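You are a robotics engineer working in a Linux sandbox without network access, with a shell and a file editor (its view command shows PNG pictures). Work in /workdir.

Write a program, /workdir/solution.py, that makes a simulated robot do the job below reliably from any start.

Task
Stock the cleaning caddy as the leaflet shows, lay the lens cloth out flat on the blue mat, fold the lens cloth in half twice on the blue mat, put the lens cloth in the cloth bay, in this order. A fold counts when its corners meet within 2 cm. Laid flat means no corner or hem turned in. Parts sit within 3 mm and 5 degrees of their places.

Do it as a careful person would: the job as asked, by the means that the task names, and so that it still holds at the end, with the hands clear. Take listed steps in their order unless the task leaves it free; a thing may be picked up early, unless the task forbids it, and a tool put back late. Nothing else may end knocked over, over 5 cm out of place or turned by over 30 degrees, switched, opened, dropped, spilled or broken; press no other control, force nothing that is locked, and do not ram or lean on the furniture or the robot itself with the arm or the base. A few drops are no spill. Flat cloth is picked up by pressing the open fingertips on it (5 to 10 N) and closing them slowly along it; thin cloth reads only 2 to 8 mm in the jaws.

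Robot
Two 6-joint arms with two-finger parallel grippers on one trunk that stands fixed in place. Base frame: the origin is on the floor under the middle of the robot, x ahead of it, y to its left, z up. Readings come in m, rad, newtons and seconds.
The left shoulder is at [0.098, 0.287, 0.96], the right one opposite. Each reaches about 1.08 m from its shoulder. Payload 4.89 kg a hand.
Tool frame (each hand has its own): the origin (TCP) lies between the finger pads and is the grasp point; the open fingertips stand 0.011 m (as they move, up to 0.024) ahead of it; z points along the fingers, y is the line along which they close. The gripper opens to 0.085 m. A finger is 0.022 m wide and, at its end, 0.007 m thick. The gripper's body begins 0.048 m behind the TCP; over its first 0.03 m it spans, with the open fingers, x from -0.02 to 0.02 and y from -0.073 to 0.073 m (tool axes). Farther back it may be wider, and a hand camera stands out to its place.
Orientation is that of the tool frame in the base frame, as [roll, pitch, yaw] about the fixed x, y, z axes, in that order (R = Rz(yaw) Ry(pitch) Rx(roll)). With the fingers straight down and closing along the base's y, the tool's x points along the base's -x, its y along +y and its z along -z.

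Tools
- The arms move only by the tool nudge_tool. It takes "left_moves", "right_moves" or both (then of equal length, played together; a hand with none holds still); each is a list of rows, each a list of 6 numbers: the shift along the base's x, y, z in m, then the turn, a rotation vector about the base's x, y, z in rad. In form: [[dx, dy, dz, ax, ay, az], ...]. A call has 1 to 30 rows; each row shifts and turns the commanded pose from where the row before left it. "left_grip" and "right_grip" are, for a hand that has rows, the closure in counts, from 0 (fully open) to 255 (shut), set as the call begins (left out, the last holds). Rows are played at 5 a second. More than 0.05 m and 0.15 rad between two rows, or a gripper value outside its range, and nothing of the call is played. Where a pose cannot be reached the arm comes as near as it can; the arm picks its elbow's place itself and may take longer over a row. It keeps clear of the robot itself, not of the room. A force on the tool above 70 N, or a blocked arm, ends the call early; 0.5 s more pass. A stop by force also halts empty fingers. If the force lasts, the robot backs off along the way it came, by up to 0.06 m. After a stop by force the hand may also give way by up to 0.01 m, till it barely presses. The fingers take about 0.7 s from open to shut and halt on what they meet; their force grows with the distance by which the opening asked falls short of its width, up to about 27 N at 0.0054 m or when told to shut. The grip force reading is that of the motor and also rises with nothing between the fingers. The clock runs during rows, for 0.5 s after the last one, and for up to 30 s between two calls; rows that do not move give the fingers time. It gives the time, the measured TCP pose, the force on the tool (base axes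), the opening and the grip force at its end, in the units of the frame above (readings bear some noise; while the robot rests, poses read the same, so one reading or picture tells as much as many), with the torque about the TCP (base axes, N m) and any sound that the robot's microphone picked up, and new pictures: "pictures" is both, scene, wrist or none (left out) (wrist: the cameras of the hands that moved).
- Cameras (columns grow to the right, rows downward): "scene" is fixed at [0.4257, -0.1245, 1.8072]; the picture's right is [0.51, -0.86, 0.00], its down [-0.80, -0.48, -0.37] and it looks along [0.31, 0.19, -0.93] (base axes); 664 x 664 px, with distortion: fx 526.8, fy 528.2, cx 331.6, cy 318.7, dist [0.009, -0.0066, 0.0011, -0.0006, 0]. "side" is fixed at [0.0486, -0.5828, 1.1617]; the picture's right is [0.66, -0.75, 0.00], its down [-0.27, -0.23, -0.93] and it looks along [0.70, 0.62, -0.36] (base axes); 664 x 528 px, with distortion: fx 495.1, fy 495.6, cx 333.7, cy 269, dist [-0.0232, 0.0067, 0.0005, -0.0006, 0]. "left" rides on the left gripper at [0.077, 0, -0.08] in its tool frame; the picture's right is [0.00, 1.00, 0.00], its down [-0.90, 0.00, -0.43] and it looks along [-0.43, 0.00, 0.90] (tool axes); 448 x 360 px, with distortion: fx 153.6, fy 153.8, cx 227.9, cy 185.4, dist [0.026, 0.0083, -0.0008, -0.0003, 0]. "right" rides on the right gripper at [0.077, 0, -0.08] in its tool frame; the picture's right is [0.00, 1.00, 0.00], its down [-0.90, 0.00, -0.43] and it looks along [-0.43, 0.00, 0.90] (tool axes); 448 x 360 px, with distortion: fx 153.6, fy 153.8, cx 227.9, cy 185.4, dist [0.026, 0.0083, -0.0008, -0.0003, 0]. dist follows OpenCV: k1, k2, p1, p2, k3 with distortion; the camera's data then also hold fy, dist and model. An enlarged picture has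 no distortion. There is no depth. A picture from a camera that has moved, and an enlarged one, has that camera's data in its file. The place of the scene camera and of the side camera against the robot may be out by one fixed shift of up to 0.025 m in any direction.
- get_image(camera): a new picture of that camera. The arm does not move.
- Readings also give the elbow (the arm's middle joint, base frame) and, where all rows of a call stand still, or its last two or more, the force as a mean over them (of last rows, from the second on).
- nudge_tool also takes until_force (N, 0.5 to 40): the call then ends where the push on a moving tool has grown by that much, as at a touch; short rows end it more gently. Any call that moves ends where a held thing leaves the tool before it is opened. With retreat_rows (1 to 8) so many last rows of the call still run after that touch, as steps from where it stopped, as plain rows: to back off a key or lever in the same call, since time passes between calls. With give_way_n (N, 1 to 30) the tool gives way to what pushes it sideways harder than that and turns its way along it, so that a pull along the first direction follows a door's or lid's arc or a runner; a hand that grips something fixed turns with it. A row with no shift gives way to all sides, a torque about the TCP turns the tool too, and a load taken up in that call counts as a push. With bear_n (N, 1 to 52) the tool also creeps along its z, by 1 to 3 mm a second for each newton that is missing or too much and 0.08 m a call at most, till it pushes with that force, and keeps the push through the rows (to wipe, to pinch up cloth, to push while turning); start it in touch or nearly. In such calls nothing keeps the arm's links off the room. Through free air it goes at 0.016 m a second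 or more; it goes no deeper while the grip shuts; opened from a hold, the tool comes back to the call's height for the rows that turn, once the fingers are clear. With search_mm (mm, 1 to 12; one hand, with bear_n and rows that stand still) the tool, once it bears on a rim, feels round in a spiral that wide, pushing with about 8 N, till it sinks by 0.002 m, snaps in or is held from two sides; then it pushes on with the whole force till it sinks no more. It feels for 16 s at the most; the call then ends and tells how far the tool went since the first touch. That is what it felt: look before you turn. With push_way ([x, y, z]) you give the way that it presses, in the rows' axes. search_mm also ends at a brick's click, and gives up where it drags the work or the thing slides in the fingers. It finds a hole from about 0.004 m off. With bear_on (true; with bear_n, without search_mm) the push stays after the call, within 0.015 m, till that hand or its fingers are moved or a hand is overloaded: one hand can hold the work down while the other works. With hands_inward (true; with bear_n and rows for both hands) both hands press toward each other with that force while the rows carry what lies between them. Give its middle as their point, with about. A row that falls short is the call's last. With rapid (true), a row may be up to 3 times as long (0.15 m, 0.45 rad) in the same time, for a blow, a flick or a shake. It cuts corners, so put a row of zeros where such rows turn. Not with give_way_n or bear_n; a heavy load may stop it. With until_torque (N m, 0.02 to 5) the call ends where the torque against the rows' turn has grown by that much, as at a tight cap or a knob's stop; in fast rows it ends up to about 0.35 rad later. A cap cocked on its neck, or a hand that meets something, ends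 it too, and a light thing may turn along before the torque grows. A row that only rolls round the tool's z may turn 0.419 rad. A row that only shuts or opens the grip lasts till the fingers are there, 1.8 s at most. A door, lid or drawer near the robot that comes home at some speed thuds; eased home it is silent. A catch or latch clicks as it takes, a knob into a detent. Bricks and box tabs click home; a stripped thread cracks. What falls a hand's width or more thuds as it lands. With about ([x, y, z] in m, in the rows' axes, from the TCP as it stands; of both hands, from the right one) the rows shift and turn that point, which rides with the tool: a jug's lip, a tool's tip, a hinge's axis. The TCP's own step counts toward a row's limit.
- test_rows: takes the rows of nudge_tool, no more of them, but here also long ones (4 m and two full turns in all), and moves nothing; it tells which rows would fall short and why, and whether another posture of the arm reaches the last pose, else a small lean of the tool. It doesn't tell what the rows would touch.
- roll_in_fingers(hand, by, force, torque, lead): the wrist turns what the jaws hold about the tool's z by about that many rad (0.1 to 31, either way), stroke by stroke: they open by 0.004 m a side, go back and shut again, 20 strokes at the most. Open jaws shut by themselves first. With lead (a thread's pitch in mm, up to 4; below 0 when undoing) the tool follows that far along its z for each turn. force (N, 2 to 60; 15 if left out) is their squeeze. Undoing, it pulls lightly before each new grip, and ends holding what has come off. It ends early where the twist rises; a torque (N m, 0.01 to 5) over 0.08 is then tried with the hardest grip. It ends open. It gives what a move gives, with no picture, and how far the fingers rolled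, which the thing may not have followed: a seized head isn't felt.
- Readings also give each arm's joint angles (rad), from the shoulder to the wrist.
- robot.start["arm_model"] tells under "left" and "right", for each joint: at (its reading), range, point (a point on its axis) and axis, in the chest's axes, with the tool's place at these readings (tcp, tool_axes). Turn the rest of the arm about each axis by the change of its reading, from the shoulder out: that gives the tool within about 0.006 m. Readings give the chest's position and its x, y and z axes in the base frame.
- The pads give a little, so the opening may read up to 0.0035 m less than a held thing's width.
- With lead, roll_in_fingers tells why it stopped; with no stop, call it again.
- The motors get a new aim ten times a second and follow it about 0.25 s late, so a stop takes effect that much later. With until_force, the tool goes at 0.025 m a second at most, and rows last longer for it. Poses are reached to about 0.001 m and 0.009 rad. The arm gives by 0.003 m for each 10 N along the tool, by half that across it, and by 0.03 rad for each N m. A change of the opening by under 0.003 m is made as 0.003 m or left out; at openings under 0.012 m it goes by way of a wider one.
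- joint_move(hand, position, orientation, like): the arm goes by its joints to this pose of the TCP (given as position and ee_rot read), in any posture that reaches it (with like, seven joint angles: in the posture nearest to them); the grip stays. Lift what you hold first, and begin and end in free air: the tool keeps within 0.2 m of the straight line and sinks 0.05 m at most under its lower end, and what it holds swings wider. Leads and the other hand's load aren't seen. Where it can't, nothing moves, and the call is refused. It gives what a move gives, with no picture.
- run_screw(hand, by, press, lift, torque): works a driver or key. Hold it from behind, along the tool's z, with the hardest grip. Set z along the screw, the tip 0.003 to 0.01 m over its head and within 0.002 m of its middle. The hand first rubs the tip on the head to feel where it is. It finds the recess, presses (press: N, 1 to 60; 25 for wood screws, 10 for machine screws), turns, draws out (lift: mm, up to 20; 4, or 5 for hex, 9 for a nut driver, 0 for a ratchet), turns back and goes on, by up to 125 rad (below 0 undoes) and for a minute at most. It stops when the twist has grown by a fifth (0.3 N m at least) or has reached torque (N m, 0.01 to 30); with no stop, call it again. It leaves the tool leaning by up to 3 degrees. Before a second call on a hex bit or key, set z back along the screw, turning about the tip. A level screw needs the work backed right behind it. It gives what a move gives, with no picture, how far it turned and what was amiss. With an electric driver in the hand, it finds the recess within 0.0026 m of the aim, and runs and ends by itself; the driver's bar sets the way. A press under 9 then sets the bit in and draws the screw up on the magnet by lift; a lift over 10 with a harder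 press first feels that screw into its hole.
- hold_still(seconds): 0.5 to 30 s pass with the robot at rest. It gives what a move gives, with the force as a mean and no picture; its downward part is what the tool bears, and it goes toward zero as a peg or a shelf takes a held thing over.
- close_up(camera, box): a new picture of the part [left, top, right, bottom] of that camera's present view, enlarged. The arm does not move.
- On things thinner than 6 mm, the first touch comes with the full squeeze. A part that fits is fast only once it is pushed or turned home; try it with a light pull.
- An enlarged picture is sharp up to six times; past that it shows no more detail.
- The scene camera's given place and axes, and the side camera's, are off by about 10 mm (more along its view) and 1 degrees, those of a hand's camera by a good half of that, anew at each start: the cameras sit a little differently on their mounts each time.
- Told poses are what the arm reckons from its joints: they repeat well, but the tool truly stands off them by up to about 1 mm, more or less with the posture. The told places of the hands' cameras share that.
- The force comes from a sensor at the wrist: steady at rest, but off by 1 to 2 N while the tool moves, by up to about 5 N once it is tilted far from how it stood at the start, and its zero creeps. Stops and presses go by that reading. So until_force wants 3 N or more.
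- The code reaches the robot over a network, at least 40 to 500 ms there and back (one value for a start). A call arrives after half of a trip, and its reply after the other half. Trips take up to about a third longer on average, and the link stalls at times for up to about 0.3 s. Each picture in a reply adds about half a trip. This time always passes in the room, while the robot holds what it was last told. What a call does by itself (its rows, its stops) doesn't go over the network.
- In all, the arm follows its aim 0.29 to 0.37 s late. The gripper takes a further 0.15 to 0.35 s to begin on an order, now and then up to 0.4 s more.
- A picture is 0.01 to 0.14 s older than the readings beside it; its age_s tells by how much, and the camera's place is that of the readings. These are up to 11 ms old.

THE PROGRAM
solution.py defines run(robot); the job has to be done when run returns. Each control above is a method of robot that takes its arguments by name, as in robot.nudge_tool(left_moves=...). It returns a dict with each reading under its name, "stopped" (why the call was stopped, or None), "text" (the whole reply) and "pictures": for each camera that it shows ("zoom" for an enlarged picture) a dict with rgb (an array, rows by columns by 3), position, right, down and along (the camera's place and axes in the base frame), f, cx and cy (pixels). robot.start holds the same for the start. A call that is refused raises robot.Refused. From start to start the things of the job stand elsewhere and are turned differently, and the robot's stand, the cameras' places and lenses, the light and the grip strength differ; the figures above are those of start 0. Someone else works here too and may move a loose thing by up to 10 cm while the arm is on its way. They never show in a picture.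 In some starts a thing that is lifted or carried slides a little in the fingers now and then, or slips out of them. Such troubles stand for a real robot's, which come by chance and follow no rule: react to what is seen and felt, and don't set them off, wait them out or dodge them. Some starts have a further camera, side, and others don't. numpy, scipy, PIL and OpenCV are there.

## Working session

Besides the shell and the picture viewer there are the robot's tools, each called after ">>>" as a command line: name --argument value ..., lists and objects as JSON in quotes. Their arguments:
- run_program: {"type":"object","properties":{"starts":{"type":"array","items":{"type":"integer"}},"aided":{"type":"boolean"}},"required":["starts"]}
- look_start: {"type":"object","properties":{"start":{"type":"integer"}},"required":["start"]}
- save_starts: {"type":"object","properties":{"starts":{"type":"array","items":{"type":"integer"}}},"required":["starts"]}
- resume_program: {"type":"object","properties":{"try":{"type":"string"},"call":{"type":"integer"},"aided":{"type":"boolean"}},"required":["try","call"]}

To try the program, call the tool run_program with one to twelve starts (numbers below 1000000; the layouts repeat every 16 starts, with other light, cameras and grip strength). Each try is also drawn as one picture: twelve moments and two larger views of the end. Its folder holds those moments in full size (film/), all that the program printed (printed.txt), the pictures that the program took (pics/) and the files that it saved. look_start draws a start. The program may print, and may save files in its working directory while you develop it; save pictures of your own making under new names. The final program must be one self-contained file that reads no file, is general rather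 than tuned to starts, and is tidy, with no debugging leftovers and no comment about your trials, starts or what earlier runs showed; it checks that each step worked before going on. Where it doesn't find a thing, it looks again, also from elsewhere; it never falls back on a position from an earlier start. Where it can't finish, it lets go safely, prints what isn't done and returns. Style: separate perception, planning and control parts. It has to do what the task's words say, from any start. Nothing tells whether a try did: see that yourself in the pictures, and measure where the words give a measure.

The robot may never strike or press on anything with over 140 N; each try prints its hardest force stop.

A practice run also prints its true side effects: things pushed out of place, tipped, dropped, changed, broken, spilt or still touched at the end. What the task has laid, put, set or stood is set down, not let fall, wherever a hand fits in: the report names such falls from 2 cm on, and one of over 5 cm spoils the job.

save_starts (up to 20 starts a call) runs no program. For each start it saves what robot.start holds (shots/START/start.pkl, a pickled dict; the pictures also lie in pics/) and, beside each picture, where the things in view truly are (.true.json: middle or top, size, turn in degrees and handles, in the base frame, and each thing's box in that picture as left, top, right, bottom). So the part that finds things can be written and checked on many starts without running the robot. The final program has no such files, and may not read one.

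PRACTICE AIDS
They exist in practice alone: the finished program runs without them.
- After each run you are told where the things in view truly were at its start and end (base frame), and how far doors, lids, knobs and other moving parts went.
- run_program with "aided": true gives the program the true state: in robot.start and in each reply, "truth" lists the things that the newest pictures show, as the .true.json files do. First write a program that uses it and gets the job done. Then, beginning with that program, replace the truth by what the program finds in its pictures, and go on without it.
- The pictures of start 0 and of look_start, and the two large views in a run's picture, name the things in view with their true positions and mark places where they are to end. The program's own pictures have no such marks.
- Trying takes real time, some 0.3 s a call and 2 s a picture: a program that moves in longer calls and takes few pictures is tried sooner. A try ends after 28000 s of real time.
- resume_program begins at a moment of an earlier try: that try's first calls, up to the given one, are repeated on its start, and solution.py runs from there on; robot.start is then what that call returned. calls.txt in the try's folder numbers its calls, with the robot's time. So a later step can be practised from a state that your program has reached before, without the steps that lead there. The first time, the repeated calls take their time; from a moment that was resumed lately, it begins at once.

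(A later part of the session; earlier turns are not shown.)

View /workdir/v/a.png

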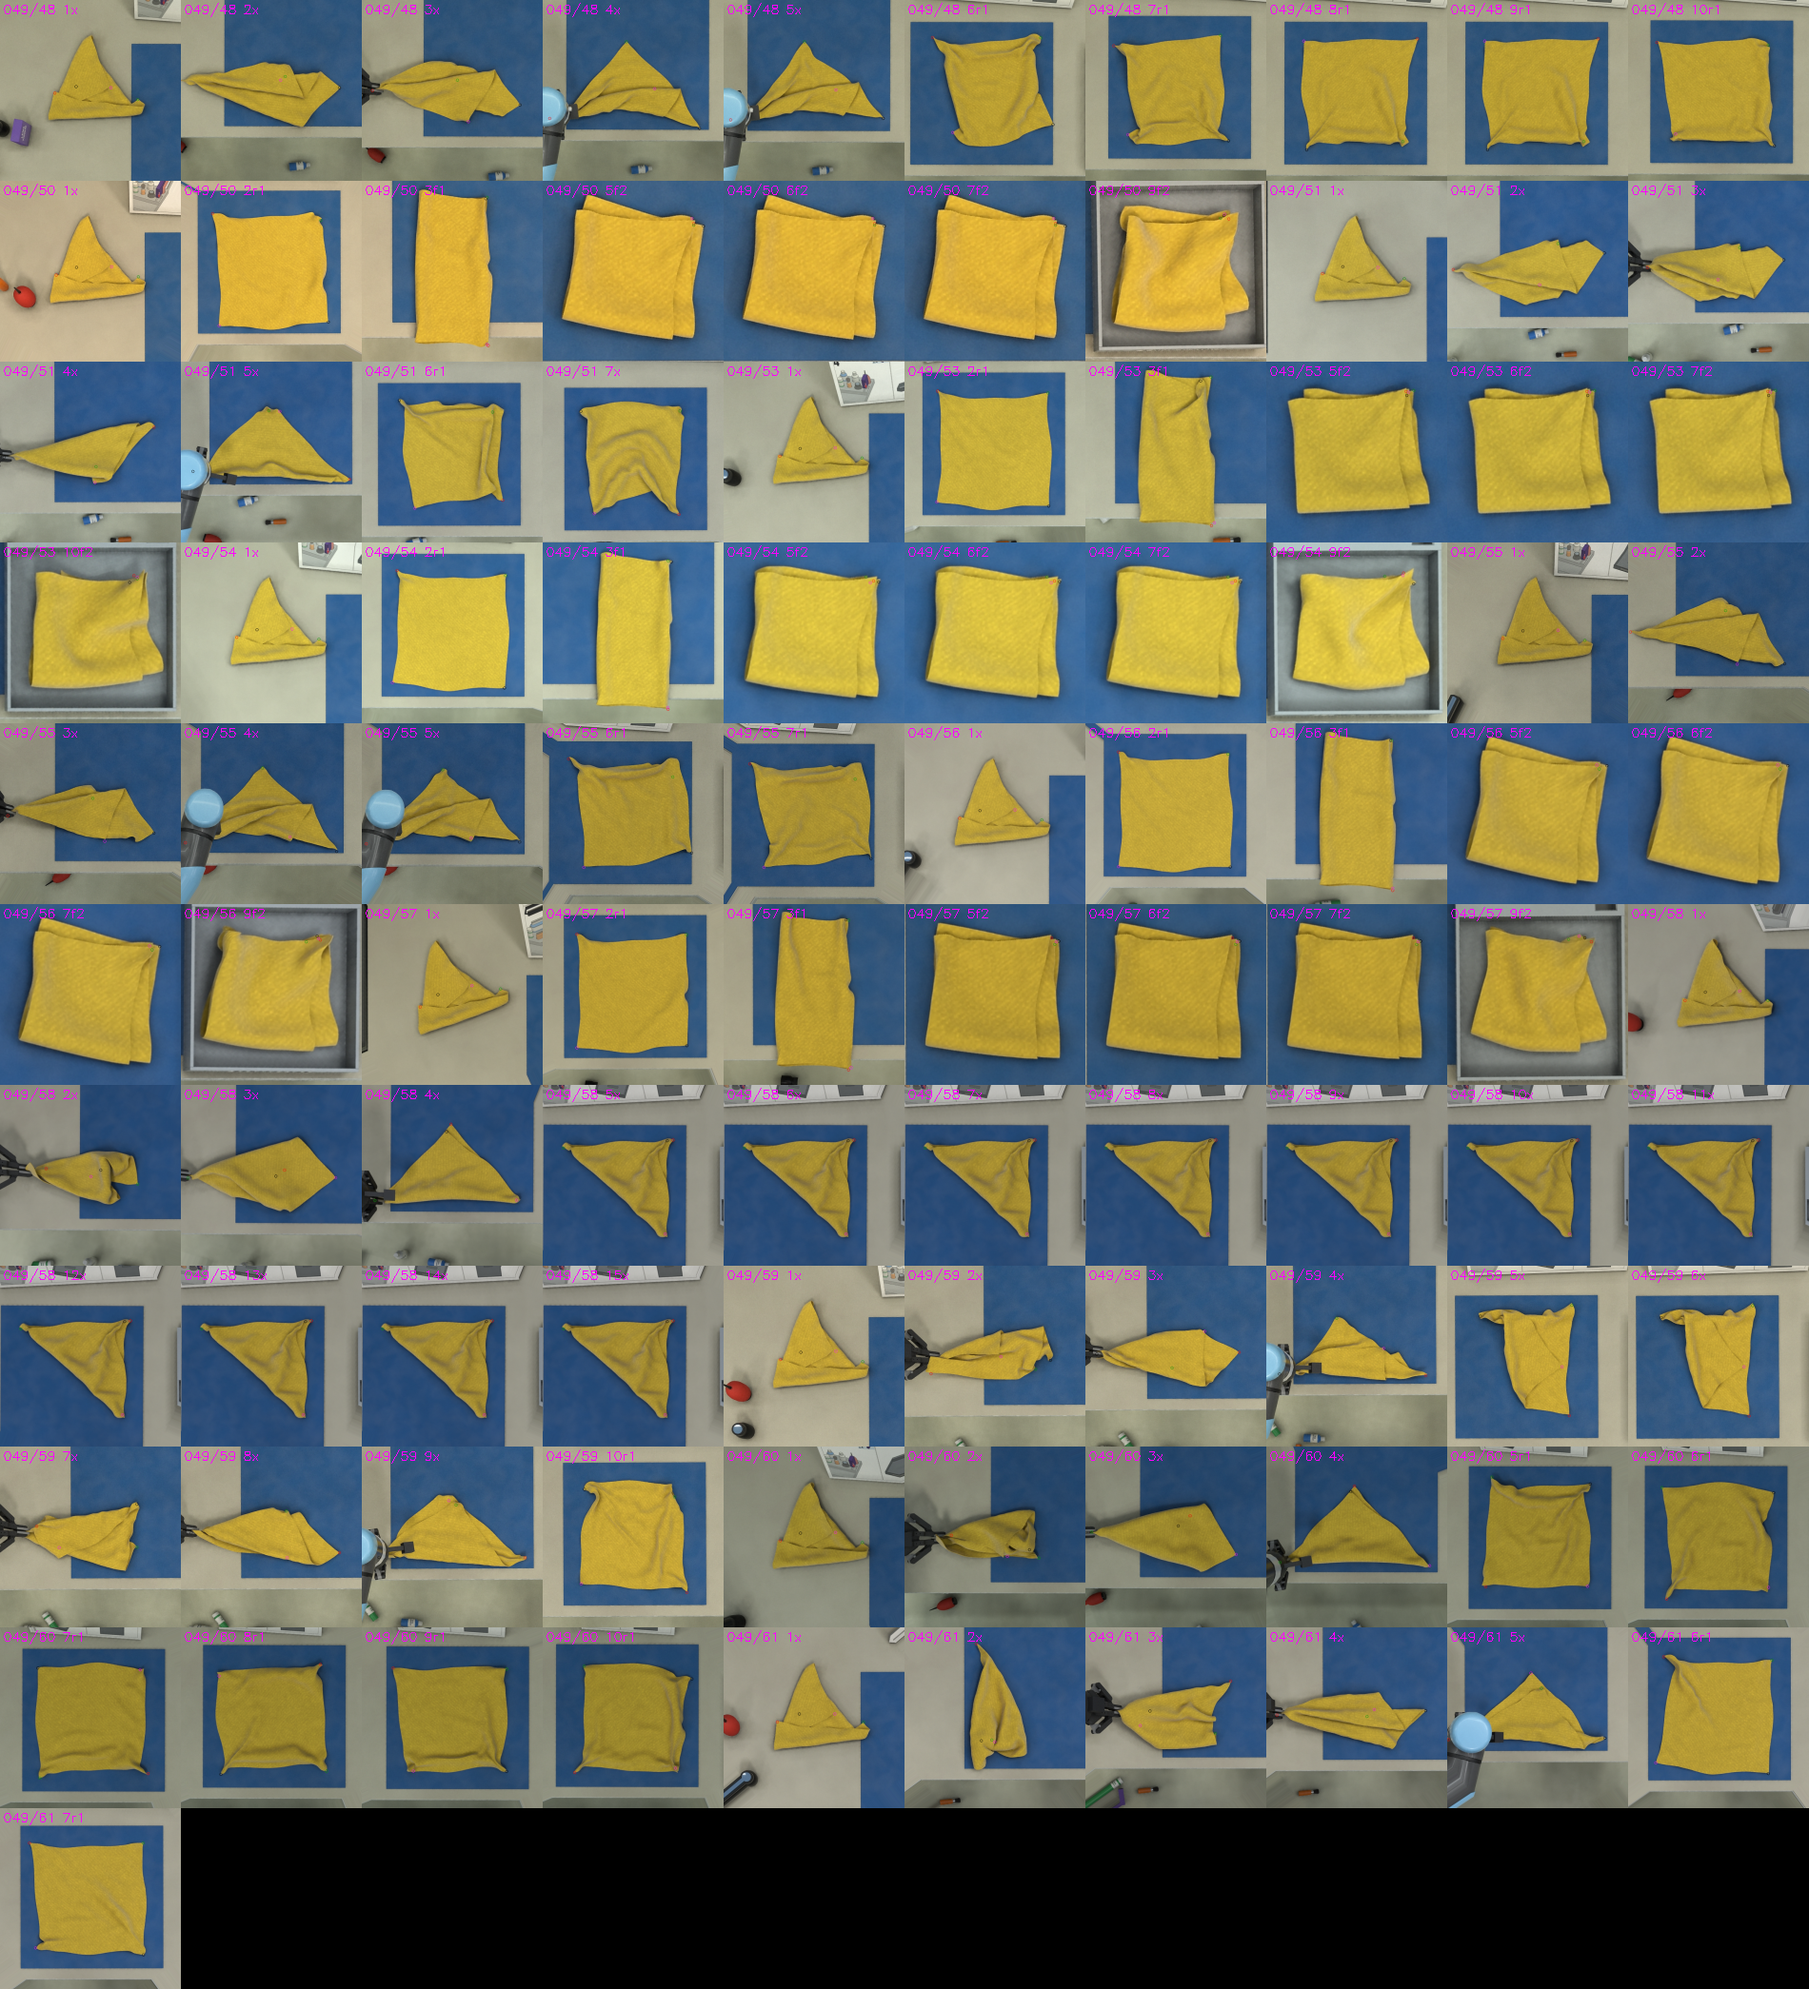

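```bash
cd /workdir && for n in 48 50 51 53 54 55 56 57 61; do echo "== $n"; awk '/taut|follow|left the tool/{print; if(c++>0) exit} /squeeze|^PINCH/{print}' runs/049_start$n/log.txt | cut -c1-150 | head -14; done
```

```text
== 48
   squeeze left 0.0030 [0.8702 0.3609 0.7526] 0.0003
   squeeze left 0.0042 [0.8691 0.3602 0.7506] 0.002
PINCH [0.002] Al[10  8  5]
   squeeze right 0.0060 [0.7535 0.1463 0.7521] 0.002
PINCH [0.002] Br[ -2   1 -10]
   [92 153] stopped: stopped in row 6 (right hand): the held thing left the tool; the commanded pose is now the measured 
PINCH [0.0024] Al[ 1 28 11]
PINCH [0.0024] Cr[ -4 -23  19]
   [134 245] stopped: stopped in row 2 (right hand): the held thing left the tool; the commanded pose is now the measured 
== 50
   squeeze left 0.0030 [0.9359 0.3476 0.7518] 0.0
   squeeze left 0.0042 [0.9342 0.3461 0.7509] 0.0017
PINCH [0.0017] Al[  2  11 -20]
   squeeze right 0.0060 [0.8197 0.1314 0.7514] 0.0
   squeeze right 0.0072 [0.8212 0.1318 0.7498] 0.0
   squeeze right 0.0084 [0.8229 0.1325 0.7483] 0.0017
PINCH [0.0017] Br[14 18  4]
taut 0.262 [0.0017, 0.0013]
PINCH [0.0023, 0.0023] Dl[-1  3 12] Cr[  0 -14  -1]
PINCH [0.0023, 0.0023] Ar[-15 -16   9] Dr[-18 -11  12]
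PINCH [0.0023, 0.0023] Ar[  2 -18  16] Br[ 34 -18 -10] Cr[ 31 -29 -14] Dr[  5 -12  18]
PINCH [0.0044] Ar[ 6 -8 20] Br[ 5 -9  7] Cr[  9 -17   1] Dr[ 7 -9 10]
PINCH [0.0044]
PINCH [0.0044, 0.0044] Ar[  0 -10  21] Br[ 4 -9  7] Cr[  9 -17   2] Dr[  4 -10  11]
== 51
   squeeze left 0.0030 [0.9501 0.3381 0.752 ] 0.0015
   squeeze left 0.0042 [0.9503 0.3368 0.751 ] 0.0015
   squeeze left 0.0054 [0.9483 0.3359 0.7495] 0.0024
PINCH [0.0024] Al[ 20  13 -10]
   squeeze right 0.0060 [0.8382 0.1189 0.7511] 0.0
   squeeze right 0.0072 [0.8396 0.1188 0.7491] 0.0015
PINCH [0.0015] Br[ 11   2 -11]
   [110 204] stopped: stopped in row 28 (right hand): the held thing left the tool; the commanded pose is now the measured
follow stopped in row 28 (right hand): the held thing left the tool
== 53
   squeeze left 0.0030 [0.8847 0.3475 0.7533] 0.0
   squeeze left 0.0042 [0.8839 0.3464 0.7509] 0.0019
PINCH [0.0019] Al[11  9  5]
   squeeze right 0.0060 [0.7818 0.1279 0.753 ] 0.0019
PINCH [0.0019] Br[-3 -1 -8]
taut 0.281 [0.0019, 0.0019]
PINCH [0.0023, 0.0023] Dl[ 0 14 -1] Cr[ 0 -5 12]
PINCH [0.0023, 0.0023] Ar[-12 -11   7] Dr[-12 -14   8]
PINCH [0.0023, 0.0023] Ar[  4 -12  14] Br[ 30 -19 -18] Cr[ 15 -12   3] Dr[  4 -15  12]
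PINCH [0.0027] Ar[-6  7 42] Br[14 -6 -7] Cr[-1  1 15] Dr[-3  3 32]
   [209 355] stopped: stopped in row 2 (right hand): the held thing left the tool; the commanded pose is now the measured 
== 54
   squeeze left 0.0030 [0.8867 0.4466 0.7508] 0.0019
PINCH [0.0019] Al[  9   6 -13]
   squeeze right 0.0060 [0.7952 0.2211 0.7492] 0.0016
PINCH [0.0016] Br[0 1 3]
taut 0.293 [0.0019, 0.0013]
PINCH [0.0026, 0.0026] Dl[ 0 14  0] Cr[-1 -5 10]
PINCH [0.0026, 0.0026] Ar[-20 -18  11] Dr[-17 -12  11]
PINCH [0.0026, 0.0026] Ar[  6 -19  22] Br[ 33  -9 -11] Cr[ 28 -22  -8] Dr[  5 -14  17]
PINCH [0.0045] Ar[ 14 -14  19] Br[ 11 -12   1] Cr[ 12 -20  11] Dr[  9 -13  19]
PINCH [0.0038]
PINCH [0.0038, 0.0045] Ar[  6 -17  20] Br[15  0 -9] Cr[  8 -22  11] Dr[  2 -16  19]
PINCH [0.0038, 0.0045] Ar[ 14 -16  18] Br[ 13   1 -12] Cr[ 15 -20   8] Dr[ 10 -16  18]
== 55
   [12 18] stopped: stopped in row 3 (left hand): the held thing left the tool; the commanded pose is now the measured o
   squeeze left 0.0030 [0.9375 0.2973 0.7511] 0.0023
PINCH [0.0023] Al[8 6 4]
   squeeze right 0.0060 [0.8386 0.0782 0.7526] 0.0
   squeeze right 0.0072 [0.84   0.0785 0.7507] 0.0
   squeeze right 0.0084 [0.8416 0.0787 0.7497] 0.0008
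   squeeze right 0.0096 [0.8429 0.0792 0.7489] 0.0008
   squeeze right 0.0108 [0.8439 0.0798 0.7467] 0.0
   squeeze right 0.0120 [0.8461 0.0795 0.7457] 0.0019
PINCH [0.0019] Br[ 9 15  0]
   [116 240] stopped: stopped in row 15 (right hand): the held thing left the tool; the commanded pose is now the measured
== 56
   squeeze left 0.0030 [0.8854 0.3469 0.7516] 0.0005
   squeeze left 0.0042 [0.8846 0.3457 0.751 ] 0.0016
   squeeze left 0.0054 [0.8836 0.3447 0.7492] 0.0023
PINCH [0.0023] Al[13 11 -8]
   squeeze right 0.0060 [0.7804 0.1331 0.7503] 0.0016
PINCH [0.0016] Br[-1  0  1]
taut 0.283 [0.0023, 0.0016]
PINCH [0.0023, 0.0023] Dl[ 0 16  2] Cr[  0 -11   0]
PINCH [0.0023, 0.0028] Ar[-17 -17  10] Dr[-21 -11  13]
PINCH [0.0023, 0.0032] Ar[  4 -18  19] Br[ 36 -19 -15] Cr[ 35 -22 -15] Dr[  7 -13  20]
   [183 316] stopped: stopped in row 2 (right hand): the held thing left the tool; the commanded pose is now the measured 
== 57
   squeeze left 0.0030 [0.9165 0.3915 0.7536] 0.0
   squeeze left 0.0042 [0.9159 0.3906 0.7517] 0.0004
   squeeze left 0.0054 [0.915  0.3892 0.7505] 0.0023
PINCH [0.0023] Al[ 10  12 -10]
   squeeze right 0.0060 [0.8591 0.156  0.7466] 0.0008
   squeeze right 0.0072 [0.8597 0.1573 0.7458] 0.0013
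PINCH [0.0013] Br[-2  0  5]
taut 0.284 [0.0023, 0.0013]
PINCH [0.0023, 0.0023] Dl[-1 15  1] Cr[  0 -13   1]
PINCH [0.0023, 0.0023] Ar[-18  -8  10] Dr[-16 -16  10]
PINCH [0.0023, 0.0023] Ar[ 5 -9 20] Br[ 32 -16 -17] Cr[ 33 -15 -16] Dr[  4 -16  15]
PINCH [0.0061] Ar[ 9 -8 25] Br[ 7 -5 -2] Cr[ 13 -15  11] Dr[ 7 -9 22]
PINCH [0.0053]
PINCH [0.0053, 0.0048] Ar[  4 -14  25] Br[ 6 -5 -3] Cr[ 10 -18   6] Dr[  3 -13  21]
== 61
   squeeze left 0.0030 [0.8656 0.3309 0.7528] 0.0
   squeeze left 0.0042 [0.8646 0.3289 0.7517] 0.0
   squeeze left 0.0054 [0.8629 0.3292 0.7507] 0.0024
PINCH [0.0024] Al[14 11 -1]
   squeeze right 0.0060 [0.7592 0.109  0.7575] 0.0
   squeeze right 0.0072 [0.7599 0.1095 0.7557] 0.0
   squeeze right 0.0084 [0.7613 0.1095 0.7548] 0.0016
PINCH [0.0016] Br[  1  -1 -17]
taut 0.292 [0.0024, 0.0008]
PINCH [0.0032]
PINCH [0.0024] Al[ 14 -18   1]
PINCH [0.0027] Cr[  8 -21   0]
PINCH [0.0016] Br[  4  -2 -13] Dr[40  2 -7]
taut 0.259 [0.0024, 0.0016]
```

```bash
cd /workdir && for r in runs/04[3-7]_*; do if grep -q 'GAP hang' $r/log.txt; then echo "== $r"; grep -E '^VARIANT|^GAP (hang|f2)' $r/log.txt | uniq | cut -c1-130; fi; done | head -150
```

```text
(no output)
```

```bash
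cd /workdir && grep -l 'GAP hang' runs/*/log.txt | head -60 | tr '\n' ' '; echo; for r in $(grep -l 'GAP hang' runs/0[34]*/log.txt | grep -v -E '/04[89]'); do echo "== $r"; grep -E '^VARIANT|^GAP (hang|f2|re)' $r | uniq | cut -c1-130; done | head -150; grep -n "def scoop_up" -A32 src_c13/u_cloth.py
```

```text
runs/036_start18/log.txt runs/036_start2/log.txt runs/036_start30/log.txt runs/036_start33/log.txt runs/036_start34/log.txt runs/036_start49/log.txt runs/036_start78/log.txt runs/037_start1/log.txt runs/037_start14/log.txt runs/037_start17/log.txt runs/037_start18/log.txt runs/037_start2/log.txt runs/037_start30/log.txt runs/037_start33/log.txt runs/037_start34/log.txt runs/037_start46/log.txt runs/037_start49/log.txt runs/037_start62/log.txt runs/037_start78/log.txt runs/038_start1/log.txt runs/038_start14/log.txt runs/038_start2/log.txt runs/038_start33/log.txt runs/038_start34/log.txt runs/038_start49/log.txt runs/038_start62/log.txt runs/038_start78/log.txt runs/039_start17/log.txt runs/039_start30/log.txt runs/039_start46/log.txt runs/039_start49/log.txt runs/040_start1/log.txt runs/040_start14/log.txt runs/040_start17/log.txt runs/040_start2/log.txt runs/040_start30/log.txt runs/040_start46/log.txt runs/041_start1/log.txt runs/041_start12/log.txt runs/041_start14/log.txt runs/041_start17/log.txt runs/041_start18/log.txt runs/041_start2/log.txt runs/041_start33/log.txt runs/041_start34/log.txt runs/041_start46/log.txt runs/048_start35/log.txt runs/048_start37/log.txt runs/048_start38/log.txt runs/048_start43/log.txt runs/048_start44/log.txt runs/049_start50/log.txt runs/049_start53/log.txt runs/049_start54/log.txt runs/049_start56/log.txt runs/049_start57/log.txt 
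== runs/036_start18/log.txt
GAP f2rel    D-A ( 42 -39  12) C-A ( 25 -51  13) B-A (-14 -105   8) max xy 106 xyz 106
GAP f2       D-A ( 45 -39   6) C-A ( 20 -55  -1) B-A (-17 -105   6) max xy 106 xyz 107
GAP hang     D-A ( 23  11 -12) C-A ( 12  96  31) B-A ( 73  51 102) max xy 97 xyz 135
== runs/036_start2/log.txt
GAP f2rel    D-A (-33 -20  -1) C-A (-38 -55  36) B-A (-12 -57  31) max xy 67 xyz 76
GAP f2       D-A (-32 -18  -2) C-A (-25  -1   2) B-A (-12 -26  23) max xy 37 xyz 37
GAP hang     D-A ( 37  -4   0) C-A ( 40 130  38) B-A ( 62 142 111) max xy 155 xyz 191
== runs/036_start30/log.txt
GAP f2rel    D-A (-26 -19   9) C-A ( 19 -19   0) B-A (-22 -46  29) max xy 51 xyz 59
GAP f2       D-A (-28 -16   4) C-A ( 24 -19   0) B-A (-18 -40  27) max xy 52 xyz 54
GAP hang     D-A ( 12 -22   0) C-A (  7  97  49) B-A ( 27  76  93) max xy 119 xyz 136
== runs/036_start33/log.txt
GAP f2rel    D-A (-22 -35  24) C-A (-100 -51  -2) B-A (-51 -25  15) max xy 112 xyz 112
GAP f2       D-A (-22 -35  25) C-A (-100 -51  -2) B-A (-49 -25  16) max xy 112 xyz 112
GAP hang     D-A (  1 -20  -5) C-A (-24 -52  77) B-A ( -2 -37  48) max xy 57 xyz 96
== runs/036_start34/log.txt
GAP f2rel    D-A (-14  -2   3) C-A ( -6  -3   8) B-A (-10 -31  20) max xy 33 xyz 38
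GAP f2       D-A (-14  -2   3) C-A ( -6  -3   8) B-A (-10 -30  22) max xy 32 xyz 39
GAP hang     D-A (  8  23  40) C-A ( 15  29  42) B-A ( 32   7  54) max xy 33 xyz 63
== runs/036_start49/log.txt
GAP f2rel    D-A (-59   1   3) C-A (-29  -4   0) B-A ( -8 -22  19) max xy 59 xyz 59
GAP f2       D-A (-61   0   4) C-A (-28  -3   0) B-A ( -5 -20  15) max xy 61 xyz 61
GAP hang     D-A ( 29  19  50) C-A ( 21   8  28) B-A ( 50 -11  34) max xy 51 xyz 61
== runs/036_start78/log.txt
GAP f2rel    D-A (-14   1   9) C-A (-31   8  -1) B-A (-36  -9  18) max xy 37 xyz 41
GAP f2       D-A (-13   1   9) C-A (-31   8  -2) B-A (-37  -7  16) max xy 38 xyz 41
GAP hang     D-A (  7   0  10) C-A (  5  -7  27) B-A ( 37 -18  51) max xy 41 xyz 66
== runs/037_start1/log.txt
GAP f2       rel A: D ( 18  28   7) C (-20  20  -6) B ( 22 -14 -16) zA 21 max xy 54 xyz 55
GAP hang     rel A: D ( 75  74 -157) C (-18  56 -58) B ( 26 -39 -24) zA 181 max xy 123 xyz 189
GAP hang     rel A: D (189  53   0) C ( 53  35   0) B ( 34 -55   0) zA 1 max xy 196 xyz 196
== runs/037_start14/log.txt
GAP f2       rel A: D ( 19  10   4) C ( -9  20  -6) B ( 12 -21  -7) zA 8 max xy 46 xyz 46
GAP hang     rel A: D ( -7   2  28) C ( 13   7 -22) B ( 10 -36   5) zA 28 max xy 43 xyz 54
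GAP hang     rel A: D ( 14  -1 -34) C (-34 103 -98) B (  2 -23 -48) zA 206 max xy 131 xyz 146
== runs/037_start17/log.txt
GAP f2       rel A: D ( 51  53  -5) C (  1  28 -15) B (  9 -20 -15) zA 16 max xy 84 xyz 85
GAP hang     D-A ( 91  47  45) C-B (-114  77 -155)
GAP hang     rel A: D ( 12  17  22) C (-12  -5  -7) B (-49 -95  -7) zA 8 max xy 128 xyz 131
== runs/037_start18/log.txt
GAP f2       rel A: D (  8  17   2) C (  6   4  -7) B (  1  -2  -6) zA 7 max xy 20 xyz 22
GAP hang     rel A: D (  1   7  -1) C (-66 134 -78) B (-70 129 -80) zA 186 max xy 149 xyz 169
GAP hang     rel A: D ( 15   6   4) C ( 80 147  -1) B ( 97  91   3) zA 2 max xy 167 xyz 167
== runs/037_start2/log.txt
GAP f2       rel A: D ( -1  21  16) C ( 15   7  -1) B ( 13   6   3) zA 2 max xy 21 xyz 27
GAP hang     rel A: D ( -1  25  16) C (-19 132 -105) B (  1   3   3) zA 160 max xy 133 xyz 170
GAP hang     rel A: D ( -6   0  26) C ( 84  36  68) B (  9 -15  10) zA 25 max xy 97 xyz 114
== runs/037_start30/log.txt
GAP f2       rel A: D ( -3 -49   0) C ( 27 -20  14) B ( 11 -24   2) zA 1 max xy 49 xyz 49
GAP hang     rel A: D ( -6 -50  -8) C (-19 -11  42) B ( -5 -18  14) zA 20 max xy 50 xyz 65
GAP hang     D-A (  0 -189 -96) C-B (  4  11  -2)
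== runs/037_start33/log.txt
GAP f2       rel A: D ( 14  11   8) C ( 10  14  -8) B (  5 -14 -20) zA 21 max xy 28 xyz 39
GAP hang     rel A: D (  3   2 -21) C ( -1  18 -18) B ( -3  -9   0) zA 192 max xy 27 xyz 33
GAP hang     rel A: D (  5  -1  36) C ( 47   5 -42) B ( 12 -21 -28) zA 43 max xy 47 xyz 89
== runs/037_start34/log.txt
GAP f2       rel A: D ( 38  51   3) C ( -7  31 -10) B ( -6 -10 -10) zA 11 max xy 75 xyz 76
GAP hang     rel A: D ( 15  33  55) C ( 25  -3 -34) B ( 18 -11 -33) zA 43 max xy 44 xyz 98
GAP hang     rel A: D (  8  13  15) C ( 72   7 152) B ( 71   1 156) zA 1 max xy 72 xyz 171
== runs/037_start46/log.txt
GAP f2       rel A: D ( 15 -34  -6) C ( 38 -21  16) B ( 26 -34  19) zA 7 max xy 43 xyz 47
GAP hang     D-A (-22 -159 -130) C-B ( 15  -1 -16)
== runs/037_start49/log.txt
GAP f2       rel A: D ( -1  23   6) C ( 16  -2   5) B (-13  16  -3) zA 4 max xy 34 xyz 35
GAP hang     rel A: D ( 50 -11  -6) C ( 38  -3 -85) B ( 38 -11 -38) zA 116 max xy 51 xyz 93
GAP hang     rel A: D (-29  -8  -5) C (-25  32   7) B (-19  35   3) zA 50 max xy 44 xyz 45
== runs/037_start62/log.txt
GAP f2       rel A: D ( -5  15  14) C (  3 -11   8) B (-35   3  -2) zA 3 max xy 40 xyz 42
GAP hang     rel A: D ( 32   6  70) C (-33  17  -5) B (-38  63  12) zA 102 max xy 90 xyz 107
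GAP hang     rel A: D (-15  -3  -1) C ( -1  -9 -29) B ( -2  23 -45) zA 54 max xy 32 xyz 53
== runs/037_start78/log.txt
GAP f2       rel A: D ( -5  14  -9) C (  7  -5 -18) B ( -5   6 -23) zA 24 max xy 22 xyz 24
GAP hang     rel A: D (  0  12  -8) C (  0 -23 -39) B ( -1 -12 -40) zA 200 max xy 35 xyz 47
GAP hang     rel A: D ( 11  10  -9) C (  6 -17 -35) B (  1  -9 -35) zA 36 max xy 27 xyz 39
== runs/038_start1/log.txt
GAP f2       rel A: D ( 23   3 -17) C (  1   0 -22) B (  3   7 -22) zA 23 max xy 23 xyz 29
GAP hang     rel A: D (  2  -3 -39) C ( -4   3 -28) B ( 60  79 -136) zA 191 max xy 100 xyz 168
== runs/038_start14/log.txt
GAP f2       rel A: D (-16   1   0) C (-21 -23 -19) B (-21  -9 -16) zA 20 max xy 31 xyz 36
GAP hang     rel A: D ( -6   0  14) C (-49 -14 -22) B (-31  12 -26) zA 58 max xy 51 xyz 58
GAP hang     rel A: D (  4  -5 -14) C ( -9   6 -23) B (  6 135 -120) zA 179 max xy 140 xyz 181
== runs/038_start2/log.txt
GAP f2       rel A: D (-102  41 -18) C ( -6 -50 -22) B (-44 -30 -29) zA 30 max xy 132 xyz 132
GAP hang     rel A: D (-53  70 -73) C (  6 -45 -11) B ( 56 -30 -168) zA 174 max xy 148 xyz 180
GAP hang     rel A: D (-62  16  85) C (-44 -69 -72) B (-27  12 -57) zA 104 max xy 87 xyz 179
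== runs/038_start33/log.txt
GAP f2       rel A: D ( 39  -8 -15) C ( 19 -18 -35) B ( 19   0 -33) zA 36 max xy 40 xyz 44
GAP hang     rel A: D ( 25   2 -67) C ( 30 108 -152) B (  5 111 -143) zA 193 max xy 112 xyz 189
GAP hang     D-A ( -3  -6 -39) C-B (-33 -51  -4)
== runs/038_start34/log.txt
GAP f2       rel A: D ( 20  16   6) C ( -3  50  -6) B (  8  51  -6) zA 7 max xy 52 xyz 52
GAP hang     rel A: D (-13  15   2) C ( 31 129 -133) B ( 29 139 -121) zA 174 max xy 142 xyz 188
GAP hang     rel A: D ( 40  59 -12) C ( 15  13   7) B (  2 143  90) zA 64 max xy 143 xyz 169
== runs/038_start49/log.txt
GAP f2       rel A: D ( 22  14 -18) C ( 32  19 -25) B ( 28   6 -26) zA 27 max xy 37 xyz 45
GAP hang     rel A: D (-23 -48 163) C (-14 -56 148) B (-32  81  54) zA 8 max xy 138 xyz 171
GAP hang     rel A: D ( 43  11 -82) C ( 37  42 -132) B (-44  49 -39) zA 139 max xy 95 xyz 143
== runs/038_start62/log.txt
GAP f2       rel A: D ( 53   4  -5) C ( 27  23 -19) B ( 27  -7 -20) zA 21 max xy 53 xyz 53
GAP hang     D-A ( 24 -19 -41) C-B (-10  36  45)
GAP hang     D-A (-16  -9 -26) C-B (-10  -9 -29)
== runs/038_start78/log.txt
GAP f2       rel A: D ( -7 -14   4) C (-57 -33  -5) B (-56  -1  -8) zA 9 max xy 66 xyz 66
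GAP hang     rel A: D ( -4 -14  -4) C (-30 -37  40) B (-36  31  -3) zA 53 max xy 68 xyz 81
GAP hang     D-A (  5  -5  14) C-B (-24 -66  -2)
== runs/039_start17/log.txt
GAP f2   rel B: C ( -2 -17   0) D (  6  -5  17) A (-14 -11  29) zB 1 max xy 21 xyz 34
GAP hang rel B: C ( 12 -23  14) D ( 31 -32  25) A ( 38 -45  40) zB 56 max xy 59 xyz 71
GAP f2   rel B: C ( -8 -13   9) D (-24 -32   8) A (-35 -42  21) zB 1 max xy 55 xyz 59
GAP hang rel B: C (  5   1   4) D ( 26 -35  25) A ( 31 -56  51) zB 61 max xy 64 xyz 82
GAP f2   rel B: C ( -2  11   5) D (-25 -33   9) A (-46 -53  12) zB 1 max xy 78 xyz 78
== runs/039_start30/log.txt
GAP f2   rel B: C (  3 -10   0) D ( 10  -2  10) A (  9  -1  14) zB 1 max xy 11 xyz 18
GAP hang rel B: C (-12 -19  28) D ( 21  -9  22) A ( 25 -11  27) zB 59 max xy 38 xyz 38
GAP f2   rel B: C (-36 -25   0) D (-15  -7   4) A (-15  -6   9) zB 9 max xy 44 xyz 44
GAP hang rel B: C (-18   1  21) D ( 20   0  13) A ( 21 -14  28) zB 64 max xy 42 xyz 42
GAP f2   rel B: C (-32  -9  -7) D ( -9   2   1) A (-20 -17   9) zB 8 max xy 33 xyz 34
== runs/039_start46/log.txt
GAP f2   rel B: C (  3  -8   6) D ( 10  -8  13) A ( 12  -5  18) zB 1 max xy 13 xyz 22
GAP hang rel B: C (  3  -9  -2) D ( 21   4  10) A ( 35  -9  14) zB 60 max xy 36 xyz 39
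GAP f2   rel B: C (  1 -11   6) D ( -6   9   5) A ( -7  -8  11) zB 2 max xy 21 xyz 21
GAP hang rel B: C (  7  -6  -4) D ( 12  -8  23) A ( 21 -27  35) zB 50 max xy 34 xyz 49
== runs/039_start49/log.txt
GAP f2   rel B: C ( -1 -17   6) D (  9 -14  15) A (  8  -8  17) zB 1 max xy 17 xyz 22
GAP hang rel B: C (  3 -21   8) D ( 13 -10  -1) A ( 16  -7   4) zB 90 max xy 21 xyz 23
GAP f2   rel B: C ( -9 -19   6) D (  2  -8  10) A ( -2  -6  15) zB 2 max xy 21 xyz 22
GAP hang rel B: C ( 12 -41  27) D ( 20 -33  23) A ( 26 -34  30) zB 64 max xy 43 xyz 52
GAP f2   rel B: C (-23 -36  -3) D (-20 -32   0) A (-25 -32   5) zB 10 max xy 43 xyz 43
== runs/040_start1/log.txt
GAP f2   rel B: C (  5  -8   1) D (  9  -1   7) A ( 10  -5  14) zB 1 max xy 11 xyz 18
VARIANT {}
GAP hang rel B: C ( 16 -21  22) D ( 21  -2  20) A ( 29  -6  24) zB 65 max xy 30 xyz 38
GAP f2   rel B: C ( -9 -27   0) D (-12 -10   6) A (-13 -14  12) zB 1 max xy 28 xyz 28
VARIANT {'th': 1.0, 'ins': 0.035, 'w3': 0.035, 'dz3': -0.001}
GAP hang rel B: C ( -3 -16   1) D ( 13 -12  26) A ( 19 -24  35) zB 52 max xy 31 xyz 46
GAP f2   rel B: C (  6 -16   0) D ( -9 -17   6) A ( -8 -22  12) zB 1 max xy 23 xyz 26
VARIANT {'ins': 0.042, 'w3': 0.05, 'dz3': -0.001}
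GAP hang rel B: C (  2  -8 -12) D ( 18 -13  12) A ( 25 -20  18) zB 112 max xy 32 xyz 40
GAP f2   rel B: C ( 12 -12   0) D ( -6 -15   7) A ( -6 -18  12) zB 1 max xy 19 xyz 22
== runs/040_start14/log.txt
GAP f2   rel B: C (  2   0   1) D (  6   7   7) A (  3  -2  13) zB 1 max xy 9 xyz 13
VARIANT {'ins': 0.042, 'w3': 0.05, 'dz3': -0.001}
GAP hang rel B: C (  2  -2  -8) D ( 15  -1  15) A ( 17 -10  19) zB 60 max xy 20 xyz 32
GAP f2   rel B: C ( -5  -9   0) D (-15  -9   6) A (-19 -16  10) zB 4 max xy 25 xyz 27
VARIANT {}
GAP hang rel B: C (  1  -8  -8) D ( 11 -12  16) A ( 13 -15  20) zB 44 max xy 20 xyz 31
GAP f2   rel B: C (  8  -5   1) D (  4  -4   9) A ( -2 -13  13) zB 1 max xy 13 xyz 18
VARIANT {'th': 1.0, 'ins': 0.035, 'w3': 0.035, 'dz3': -0.001}
== runs/040_start17/log.txt
428:def scoop_up(bench, cloth):
429-    """Take both ends of the last crease from the side and lift the folded cloth till it hangs; gives the span, or None."""
430-    body, opening = bench.body, PAR['w3']
431-    span = crease_scoop(cloth, bench.mat[3], opening)
432-    before = span.inset(PAR['slice'], -PAR['ins'] - 0.01).poses()
433-    if come_over(body, before, opening) or not cloth.unmoved(body.view("left"), span.tip("left")):
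434-        return None
435-    body.move({hand: [before[hand], pose] for hand, pose in span.poses().items()}, step=0.01, rest=1)
436-    if PAR['lift3']: body.shift(dict.fromkeys(HANDS, UP*PAR['lift3']), 2)
437-    log('   in',[body.force(h) for h in HANDS]); wpic(body,'right','f3o')
438-    body.jaws(dict.fromkeys(HANDS, opening / 2))
439-    body.jaws(dict.fromkeys(HANDS, 0.0))
440-    plog(body,HANDS); wpic(body,'right','f3R')
441-    if not both_hold(body):
442-        let_go(body, HANDS, -AHEAD)
443-        return None
444-    span = replace(span_now(body), tilt=span.tilt)
445-    top = replace(span, middle=at(span.middle + span.ahead * 0.11, bench.mat[3] + 0.2), tilt=0.0)
446-    way = [span, replace(span.shifted(span.ahead * 0.03 + UP * 0.06), tilt=span.tilt / 2), top]
447-    return top if follow(body, way, 0.025) else None
448-
449-
450-def lay_in_bay(bench, top):
451-    """Lower the hanging cloth's hems into the bay at the wells' side and lay it toward the far wall."""
452-    body, caddy = bench.body, bench.caddy
453-    way = unit(caddy.point(0, -1) - caddy.point(0, 0))
454-    floor = caddy.point(0, BAY_MIDDLE, CADDY_HEIGHT - BAY_FLOOR - CLOTH_THICKNESS)
455-    end = replace(top, middle=floor + way * PAR['end3'], angle=bearing(way) % (2 * np.pi) - np.pi / 2, tilt=-PAR['t3'])
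456-    over = replace(end, middle=at(floor - way * 0.05, top.middle[2]), tilt=0.0)
457-    inside = replace(over, middle=at(over.middle, floor[2] + 0.16))
458-    if follow(body, [top, over, inside], 0.025) and lay_down(body, inside, end, way, 0.13, 0.014):
459-        log('bay',[body.force(h) for h in HANDS])
460-        let_go(body, HANDS, opening=0.028)
```

```bash
cd /workdir && for r in $(grep -l 'GAP hang' runs/04[01]*/log.txt | tail -13); do echo "== $r"; grep -E '^VARIANT|^GAP (hang|f2|re)' $r | uniq | cut -c1-110; done | head -120; grep -n "def crease_scoop" -A14 src_c13/o_cloth.py; ls runs/049_start56 | tr '\n' ' '
```

```text
== runs/040_start17/log.txt
GAP f2   rel B: C (  1 -12  -4) D (  7  -3  12) A (  4  -5  16) zB 5 max xy 12 xyz 21
VARIANT {'dz3': -0.002}
GAP hang rel B: C ( -1  -7  -5) D ( 24   8 -13) A ( 28   0  -4) zB 99 max xy 30 xyz 30
GAP f2   rel B: C (  0 -24   0) D (  8  -9   6) A (  4 -13  12) zB 1 max xy 24 xyz 24
VARIANT {'slice': 0.013, 'dz3': -0.001}
GAP hang rel B: C ( -3 -23   3) D ( 17 -12   1) A ( 23 -16  10) zB 94 max xy 28 xyz 30
GAP f2   rel B: C ( -9 -32  -3) D ( -4 -19   6) A (-10 -23  10) zB 4 max xy 33 xyz 33
VARIANT {'lift3': 0.012, 'dz3': -0.001, 'ins': 0.035}
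GAP hang rel B: C (-27 -29  40) D ( -4 -21  34) A ( 16 -22  41) zB 73 max xy 44 xyz 56
== runs/040_start2/log.txt
GAP f2   rel B: C (  3  -8   0) D ( 12   5  14) A (  7   4  19) zB 1 max xy 16 xyz 23
VARIANT {'th': 1.0, 'ins': 0.035, 'w3': 0.035, 'dz3': -0.001}
GAP hang rel B: C (  7  -5  -2) D ( 31  -8  26) A ( 31   8  33) zB 50 max xy 32 xyz 46
GAP f2   rel B: C (  8  -7   4) D ( -8  -5  15) A (-10   6  11) zB 1 max xy 22 xyz 23
VARIANT {'slice': 0.013, 'dz3': -0.001}
GAP hang rel B: C ( -3  33 -39) D ( 16  25 -18) A ( 28 -26  52) zB 66 max xy 67 xyz 113
GAP f2   rel B: C ( 19  45  -2) D ( 33  27  -2) A (-20 -26   5) zB 3 max xy 81 xyz 81
VARIANT {'th': 0.6, 'ins': 0.025, 'w3': 0.045, 'dz3': -0.001}
GAP f2   rel B: C ( 22  48   0) D ( 46  43   1) A ( -2 -17   2) zB 1 max xy 77 xyz 77
== runs/040_start30/log.txt
GAP f2   rel B: C (  6   0   2) D (  3   0  11) A (  5  -4  20) zB 1 max xy 6 xyz 21
VARIANT {'slice': 0.013, 'dz3': -0.001}
GAP hang rel B: C ( -9  -9  17) D ( 17  -7  18) A ( 26 -12  19) zB 58 max xy 35 xyz 35
GAP f2   rel B: C (-19 -19  -5) D ( -8  -9   2) A ( -7 -14   8) zB 6 max xy 27 xyz 27
VARIANT {'th': 0.6, 'ins': 0.025, 'w3': 0.045, 'dz3': -0.001}
GAP hang rel B: C (  8  16  -8) D ( 14   7  10) A ( 23 -30  50) zB 61 max xy 48 xyz 76
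GAP f2   rel B: C ( 20  21   0) D (  2   5   8) A (-40 -36   6) zB 2 max xy 83 xyz 83
VARIANT {'ins': 0.042, 'w3': 0.05, 'dz3': -0.001}
GAP f2   rel B: C ( 21  22  -1) D (  6   4   8) A (-38 -43   1) zB 2 max xy 88 xyz 88
== runs/040_start46/log.txt
GAP f2   rel B: C (  0  -3   6) D (  5   1  12) A (  5   2  20) zB 1 max xy 7 xyz 21
VARIANT {'lift3': 0.012, 'dz3': -0.001, 'ins': 0.035}
GAP hang rel B: C ( -2 -13  14) D ( 11 -11  13) A ( 19 -16  19) zB 66 max xy 25 xyz 31
GAP f2   rel B: C (  3 -18   5) D ( -2 -23  10) A ( -5 -29  16) zB 1 max xy 29 xyz 33
VARIANT {'ins': 0.042, 'w3': 0.05, 'dz3': -0.001}
GAP hang rel B: C (  8 -28  20) D ( 17 -23  23) A ( 42 -52  42) zB 64 max xy 67 xyz 79
GAP f2   rel B: C ( -7 -27   2) D ( -6 -25   3) A (-19 -55   8) zB 4 max xy 58 xyz 59
VARIANT {'slice': 0.013, 'dz3': -0.001}
== runs/041_start1/log.txt
GAP f2   rel B: C (  5  -6   1) D (  8  -3  14) A ( 10   1  15) zB 1 max xy 10 xyz 18
VARIANT {'kyaw': (-2.3, 2.3), 'kpsi': (0, 0), 'kpitch': 0.12, 'kt': 0.2, 'kspl': (0.1, 0.1), 'kw': 0.08, 'ka':
GAP hang rel B: C (-46 -127 119) D (-52 -123 130) A (-53 -125 137) zB 61 max xy 136 xyz 193
GAP f2   rel B: C ( 93 -149   0) D ( 80 -153  11) A ( 82 -156  18) zB 1 max xy 176 xyz 177
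VARIANT {}
GAP hang rel B: C (-35 -100 136) D (-53 -106 145) A (-49 -107 154) zB 59 max xy 119 xyz 194
GAP f2   rel B: C ( 85 -146   9) D ( 76 -150  18) A ( 83 -152  23) zB 1 max xy 173 xyz 175
VARIANT {'kyaw': (-1.5707963267948966, 1.5707963267948966), 'kpsi': (0, 0), 'kw': 0.055, 'ka': (0.018, 0.02), 
GAP f2   rel B: C ( 85 -147   9) D ( 77 -151  16) A ( 84 -153  21) zB 1 max xy 175 xyz 176
== runs/041_start12/log.txt
GAP f2   rel B: C (  1  -5   3) D ( -1  -2  15) A (  0  -1  17) zB 4 max xy 5 xyz 17
VARIANT {'kyaw': (-1.5707963267948966, 1.5707963267948966), 'kpsi': (0, 0), 'kw': 0.055, 'ka': (0.018, 0.02), 
GAP hang D-A (  0   4  -3) C-B (-46 -129 146)
GAP f2   rel B: C (120 -131   7) D (123 -128   3) A (121 -135  14) zB 1 max xy 181 xyz 182
VARIANT {'kyaw': (-2.3, 2.3), 'kpsi': (0, 0), 'kpitch': 0.12, 'kt': 0.2, 'kspl': (0.1, 0.1), 'kw': 0.08, 'ka':
GAP hang rel B: C ( 25 -143 113) D ( 23 -140 116) A ( 22 -141 123) zB 75 max xy 145 xyz 188
GAP f2   D-A (  4   7 -11) C-B (146 -134   4)
VARIANT {'kpsi': (0.3, 0.1), 'kw': 0.06, 'kb': (0.015, 0.018), 'kbear': 9, 'kt': 0.3}
GAP hang D-A (  4   6 -19) C-B ( 33 -114 126)
GAP f2   rel B: C (117 -141  10) D (130 -147   8) A (128 -149  22) zB 1 max xy 196 xyz 198
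== runs/041_start14/log.txt
GAP f2   rel B: C (  3  -5   1) D (  5   4  11) A (  5   8  11) zB 1 max xy 13 xyz 17
VARIANT {'kpsi': (0.35, 0.0), 'kw': 0.06, 'kb': (0.02, 0.022)}
GAP hang rel B: C (-70 -84 123) D (-90 -87 131) A (-81 -88 141) zB 72 max xy 125 xyz 185
GAP f2   rel B: C ( 65 -96   6) D ( 60 -107  19) A ( 60 -110  21) zB 1 max xy 125 xyz 127
VARIANT {'kyaw': (-2.3, 2.3), 'kpsi': (0, 0), 'kpitch': 0.12, 'kt': 0.2, 'kspl': (0.1, 0.1), 'kw': 0.08, 'ka':
GAP hang rel B: C (-27 -18 -25) D (-28 -137 107) A (-34 -137 125) zB 91 max xy 141 xyz 192
GAP f2   D-A (  6   6 -14) C-B ( 19 -40   2)
VARIANT {'kpsi': (0.3, 0.1), 'kw': 0.06, 'kb': (0.015, 0.018), 'kbear': 9, 'kt': 0.3}
GAP hang rel B: C (  1  -7   0) D ( 11 -118 141) A ( 14 -115 144) zB 52 max xy 119 xyz 185
GAP f2   rel B: C (  8 -20   0) D (121 -119   3) A (122 -122  15) zB 1 max xy 173 xyz 173
== runs/041_start17/log.txt
GAP f2   rel B: C ( -2 -13   7) D (  3   4  12) A (  1   6  13) zB 1 max xy 19 xyz 20
VARIANT {}
GAP hang D-A ( -1   0   0) C-B (-54  34 192)
GAP f2   rel B: C ( 64  15  15) D ( 67  30  16) A ( 68  30  22) zB 1 max xy 74 xyz 78
VARIANT {'kyaw': (-2.3, 2.3), 'kpsi': (0, 0), 'kpitch': 0.12, 'kt': 0.2, 'kspl': (0.1, 0.1), 'kw': 0.065, 'ka'
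GAP hang D-A (  8  -7  -1) C-B (-38   6 200)
GAP f2   rel B: C ( 75   1  19) D ( 79  12  21) A ( 81  16   4) zB 1 max xy 83 xyz 83
VARIANT {'kpsi': (0.35, 0.0), 'kw': 0.06, 'kb': (0.02, 0.022)}
GAP f2   rel B: C ( 79   3  16) D ( 77   8  27) A ( 92  11  20) zB 1 max xy 93 xyz 95
== runs/041_start18/log.txt
GAP f2   rel B: C (  0  -9  -2) D ( 13   2  11) A (  4   1  18) zB 3 max xy 17 xyz 23
VARIANT {'kbear': 3}
GAP hang D-A (  9   1  -2) C-B ( 41 -29  15)
GAP f2   rel B: C ( 27 -21   0) D ( 90 -145   8) A ( 82 -145  15) zB 1 max xy 171 xyz 171
VARIANT {'kpsi': (0.3, 0.1), 'kw': 0.06, 'kb': (0.015, 0.018), 'kbear': 9, 'kt': 0.3}
GAP hang rel B: C ( 26 -24  -8) D ( 24 -150 124) A ( 17 -146 126) zB 71 max xy 152 xyz 196
GAP f2   D-A (  6  -3  -9) C-B ( 17 -14 -12)
VARIANT {'kpsi': (0.2, 0.2), 'kw': 0.045, 'kb': (0.015, 0.016)}
GAP hang D-A ( 12 -10  -5) C-B ( 49 -21  -4)
GAP f2   D-A (  4  -2 -16) C-B ( 14  -9 -14)
== runs/041_start2/log.txt
GAP f2   rel B: C (  2  -9   0) D ( 12  -3  12) A (-15 -13   9) zB 1 max xy 29 xyz 29
VARIANT {}
GAP hang rel B: C (-67 -89 126) D (-58 -90 135) A (-79 -92 140) zB 65 max xy 121 xyz 185
GAP f2   rel B: C ( 52 -126   0) D ( 66 -120  11) A ( 47 -137  18) zB 1 max xy 145 xyz 146
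VARIANT {'kbear': 3}
GAP hang rel B: C (-24 -121 136) D (-19 -123 151) A (-36 -125 144) zB 50 max xy 130 xyz 196
GAP f2   rel B: C ( 82 -141   0) D ( 95 -141  11) A ( 75 -160   8) zB 1 max xy 177 xyz 177
VARIANT {'kpsi': (0.35, 0.0), 'kw': 0.06, 'kb': (0.02, 0.022)}
GAP hang rel B: C ( 41  -1  12) D ( -6 -123 142) A (-18 -121 129) zB 57 max xy 134 xyz 188
GAP f2   D-A ( 16  16  11) C-B ( 45 -17   0)
== runs/041_start33/log.txt
GAP f2   rel B: C (  1  -9   0) D ( 10   9  10) A (  3   7  14) zB 1 max xy 20 xyz 22
VARIANT {'kyaw': (-2.3, 2.3), 'kpsi': (0, 0), 'kpitch': 0.12, 'kt': 0.2, 'kspl': (0.1, 0.1), 'kw': 0.065, 'ka'
GAP hang D-A (  6  -1 -17) C-B (  6 -150 137)
GAP f2   rel B: C (124 -145   4) D (122 -136   8) A (116 -139  24) zB 1 max xy 191 xyz 191
VARIANT {'kpsi': (0.2, 0.2), 'kw': 0.045, 'kb': (0.015, 0.016)}
GAP hang D-A (  6   0  -1) C-B (  4 -134 152)
GAP f2   rel B: C (124 -152   9) D (122 -149   9) A (116 -151  19) zB 1 max xy 196 xyz 196
VARIANT {'kyaw': (-2.3, 2.3), 'kpsi': (0, 0), 'kpitch': 0.12, 'kt': 0.2, 'kspl': (0.1, 0.1), 'kw': 0.08, 'ka':
GAP hang rel B: C (  2 -157  78) D (  1 -156  89) A (  0 -157 100) zB 97 max xy 157 xyz 186
GAP f2   rel B: C ( 97 -144   3) D (110 -140   2) A (114 -143  22) zB 1 max xy 183 xyz 184
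== runs/041_start34/log.txt
GAP f2   rel B: C (  5  -6   2) D ( 10   4  16) A ( 11   8  15) zB 1 max xy 15 xyz 20
VARIANT {'kpsi': (0.3, 0.1), 'kw': 0.06, 'kb': (0.015, 0.018), 'kbear': 9, 'kt': 0.3}
GAP hang rel B: C (  6   0   4) D (-37 -105 143) A (-31 -105 145) zB 49 max xy 113 xyz 182
GAP f2   rel B: C ( 17  -1   0) D ( 93 -117   8) A ( 96 -115  16) zB 1 max xy 150 xyz 151
VARIANT {'kpsi': (0.35, 0.0), 'kw': 0.06, 'kb': (0.02, 0.022)}
126:def crease_scoop(cloth, floor, opening):
127-    """The span in which the hands, leant toward the robot, have both ends of the last crease between their fingers."""
128-    side, tilt = cloth.side(-AHEAD), PAR['th']
129-    along, inward = side_axes(side)
130-    middle = cloth.edge(side.mean(axis=0), -inward) + inward * 0.02
131-    ends = [cloth.edge(cloth.edge(middle, way) - way * aside, -inward) for way, aside in zip((-along, along), PAR['aside3'])]
132-    height = floor + (opening / 2 + 0.007) * np.sin(tilt) + PAR['dz3']
133-    return replace(Span.between(*(at(end + inward * (PAR['ins'] + opening / 2 * np.cos(tilt)), height) for end in ends)), tilt=-tilt)
calls.txt film film.png log.txt pics printed.txt solution.py t1x.png t2r1.png t3f1.png t5f2.png t6f2.png t7f2.png t9f2.png views.pkl w4f2o.png w8k1.png 
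```

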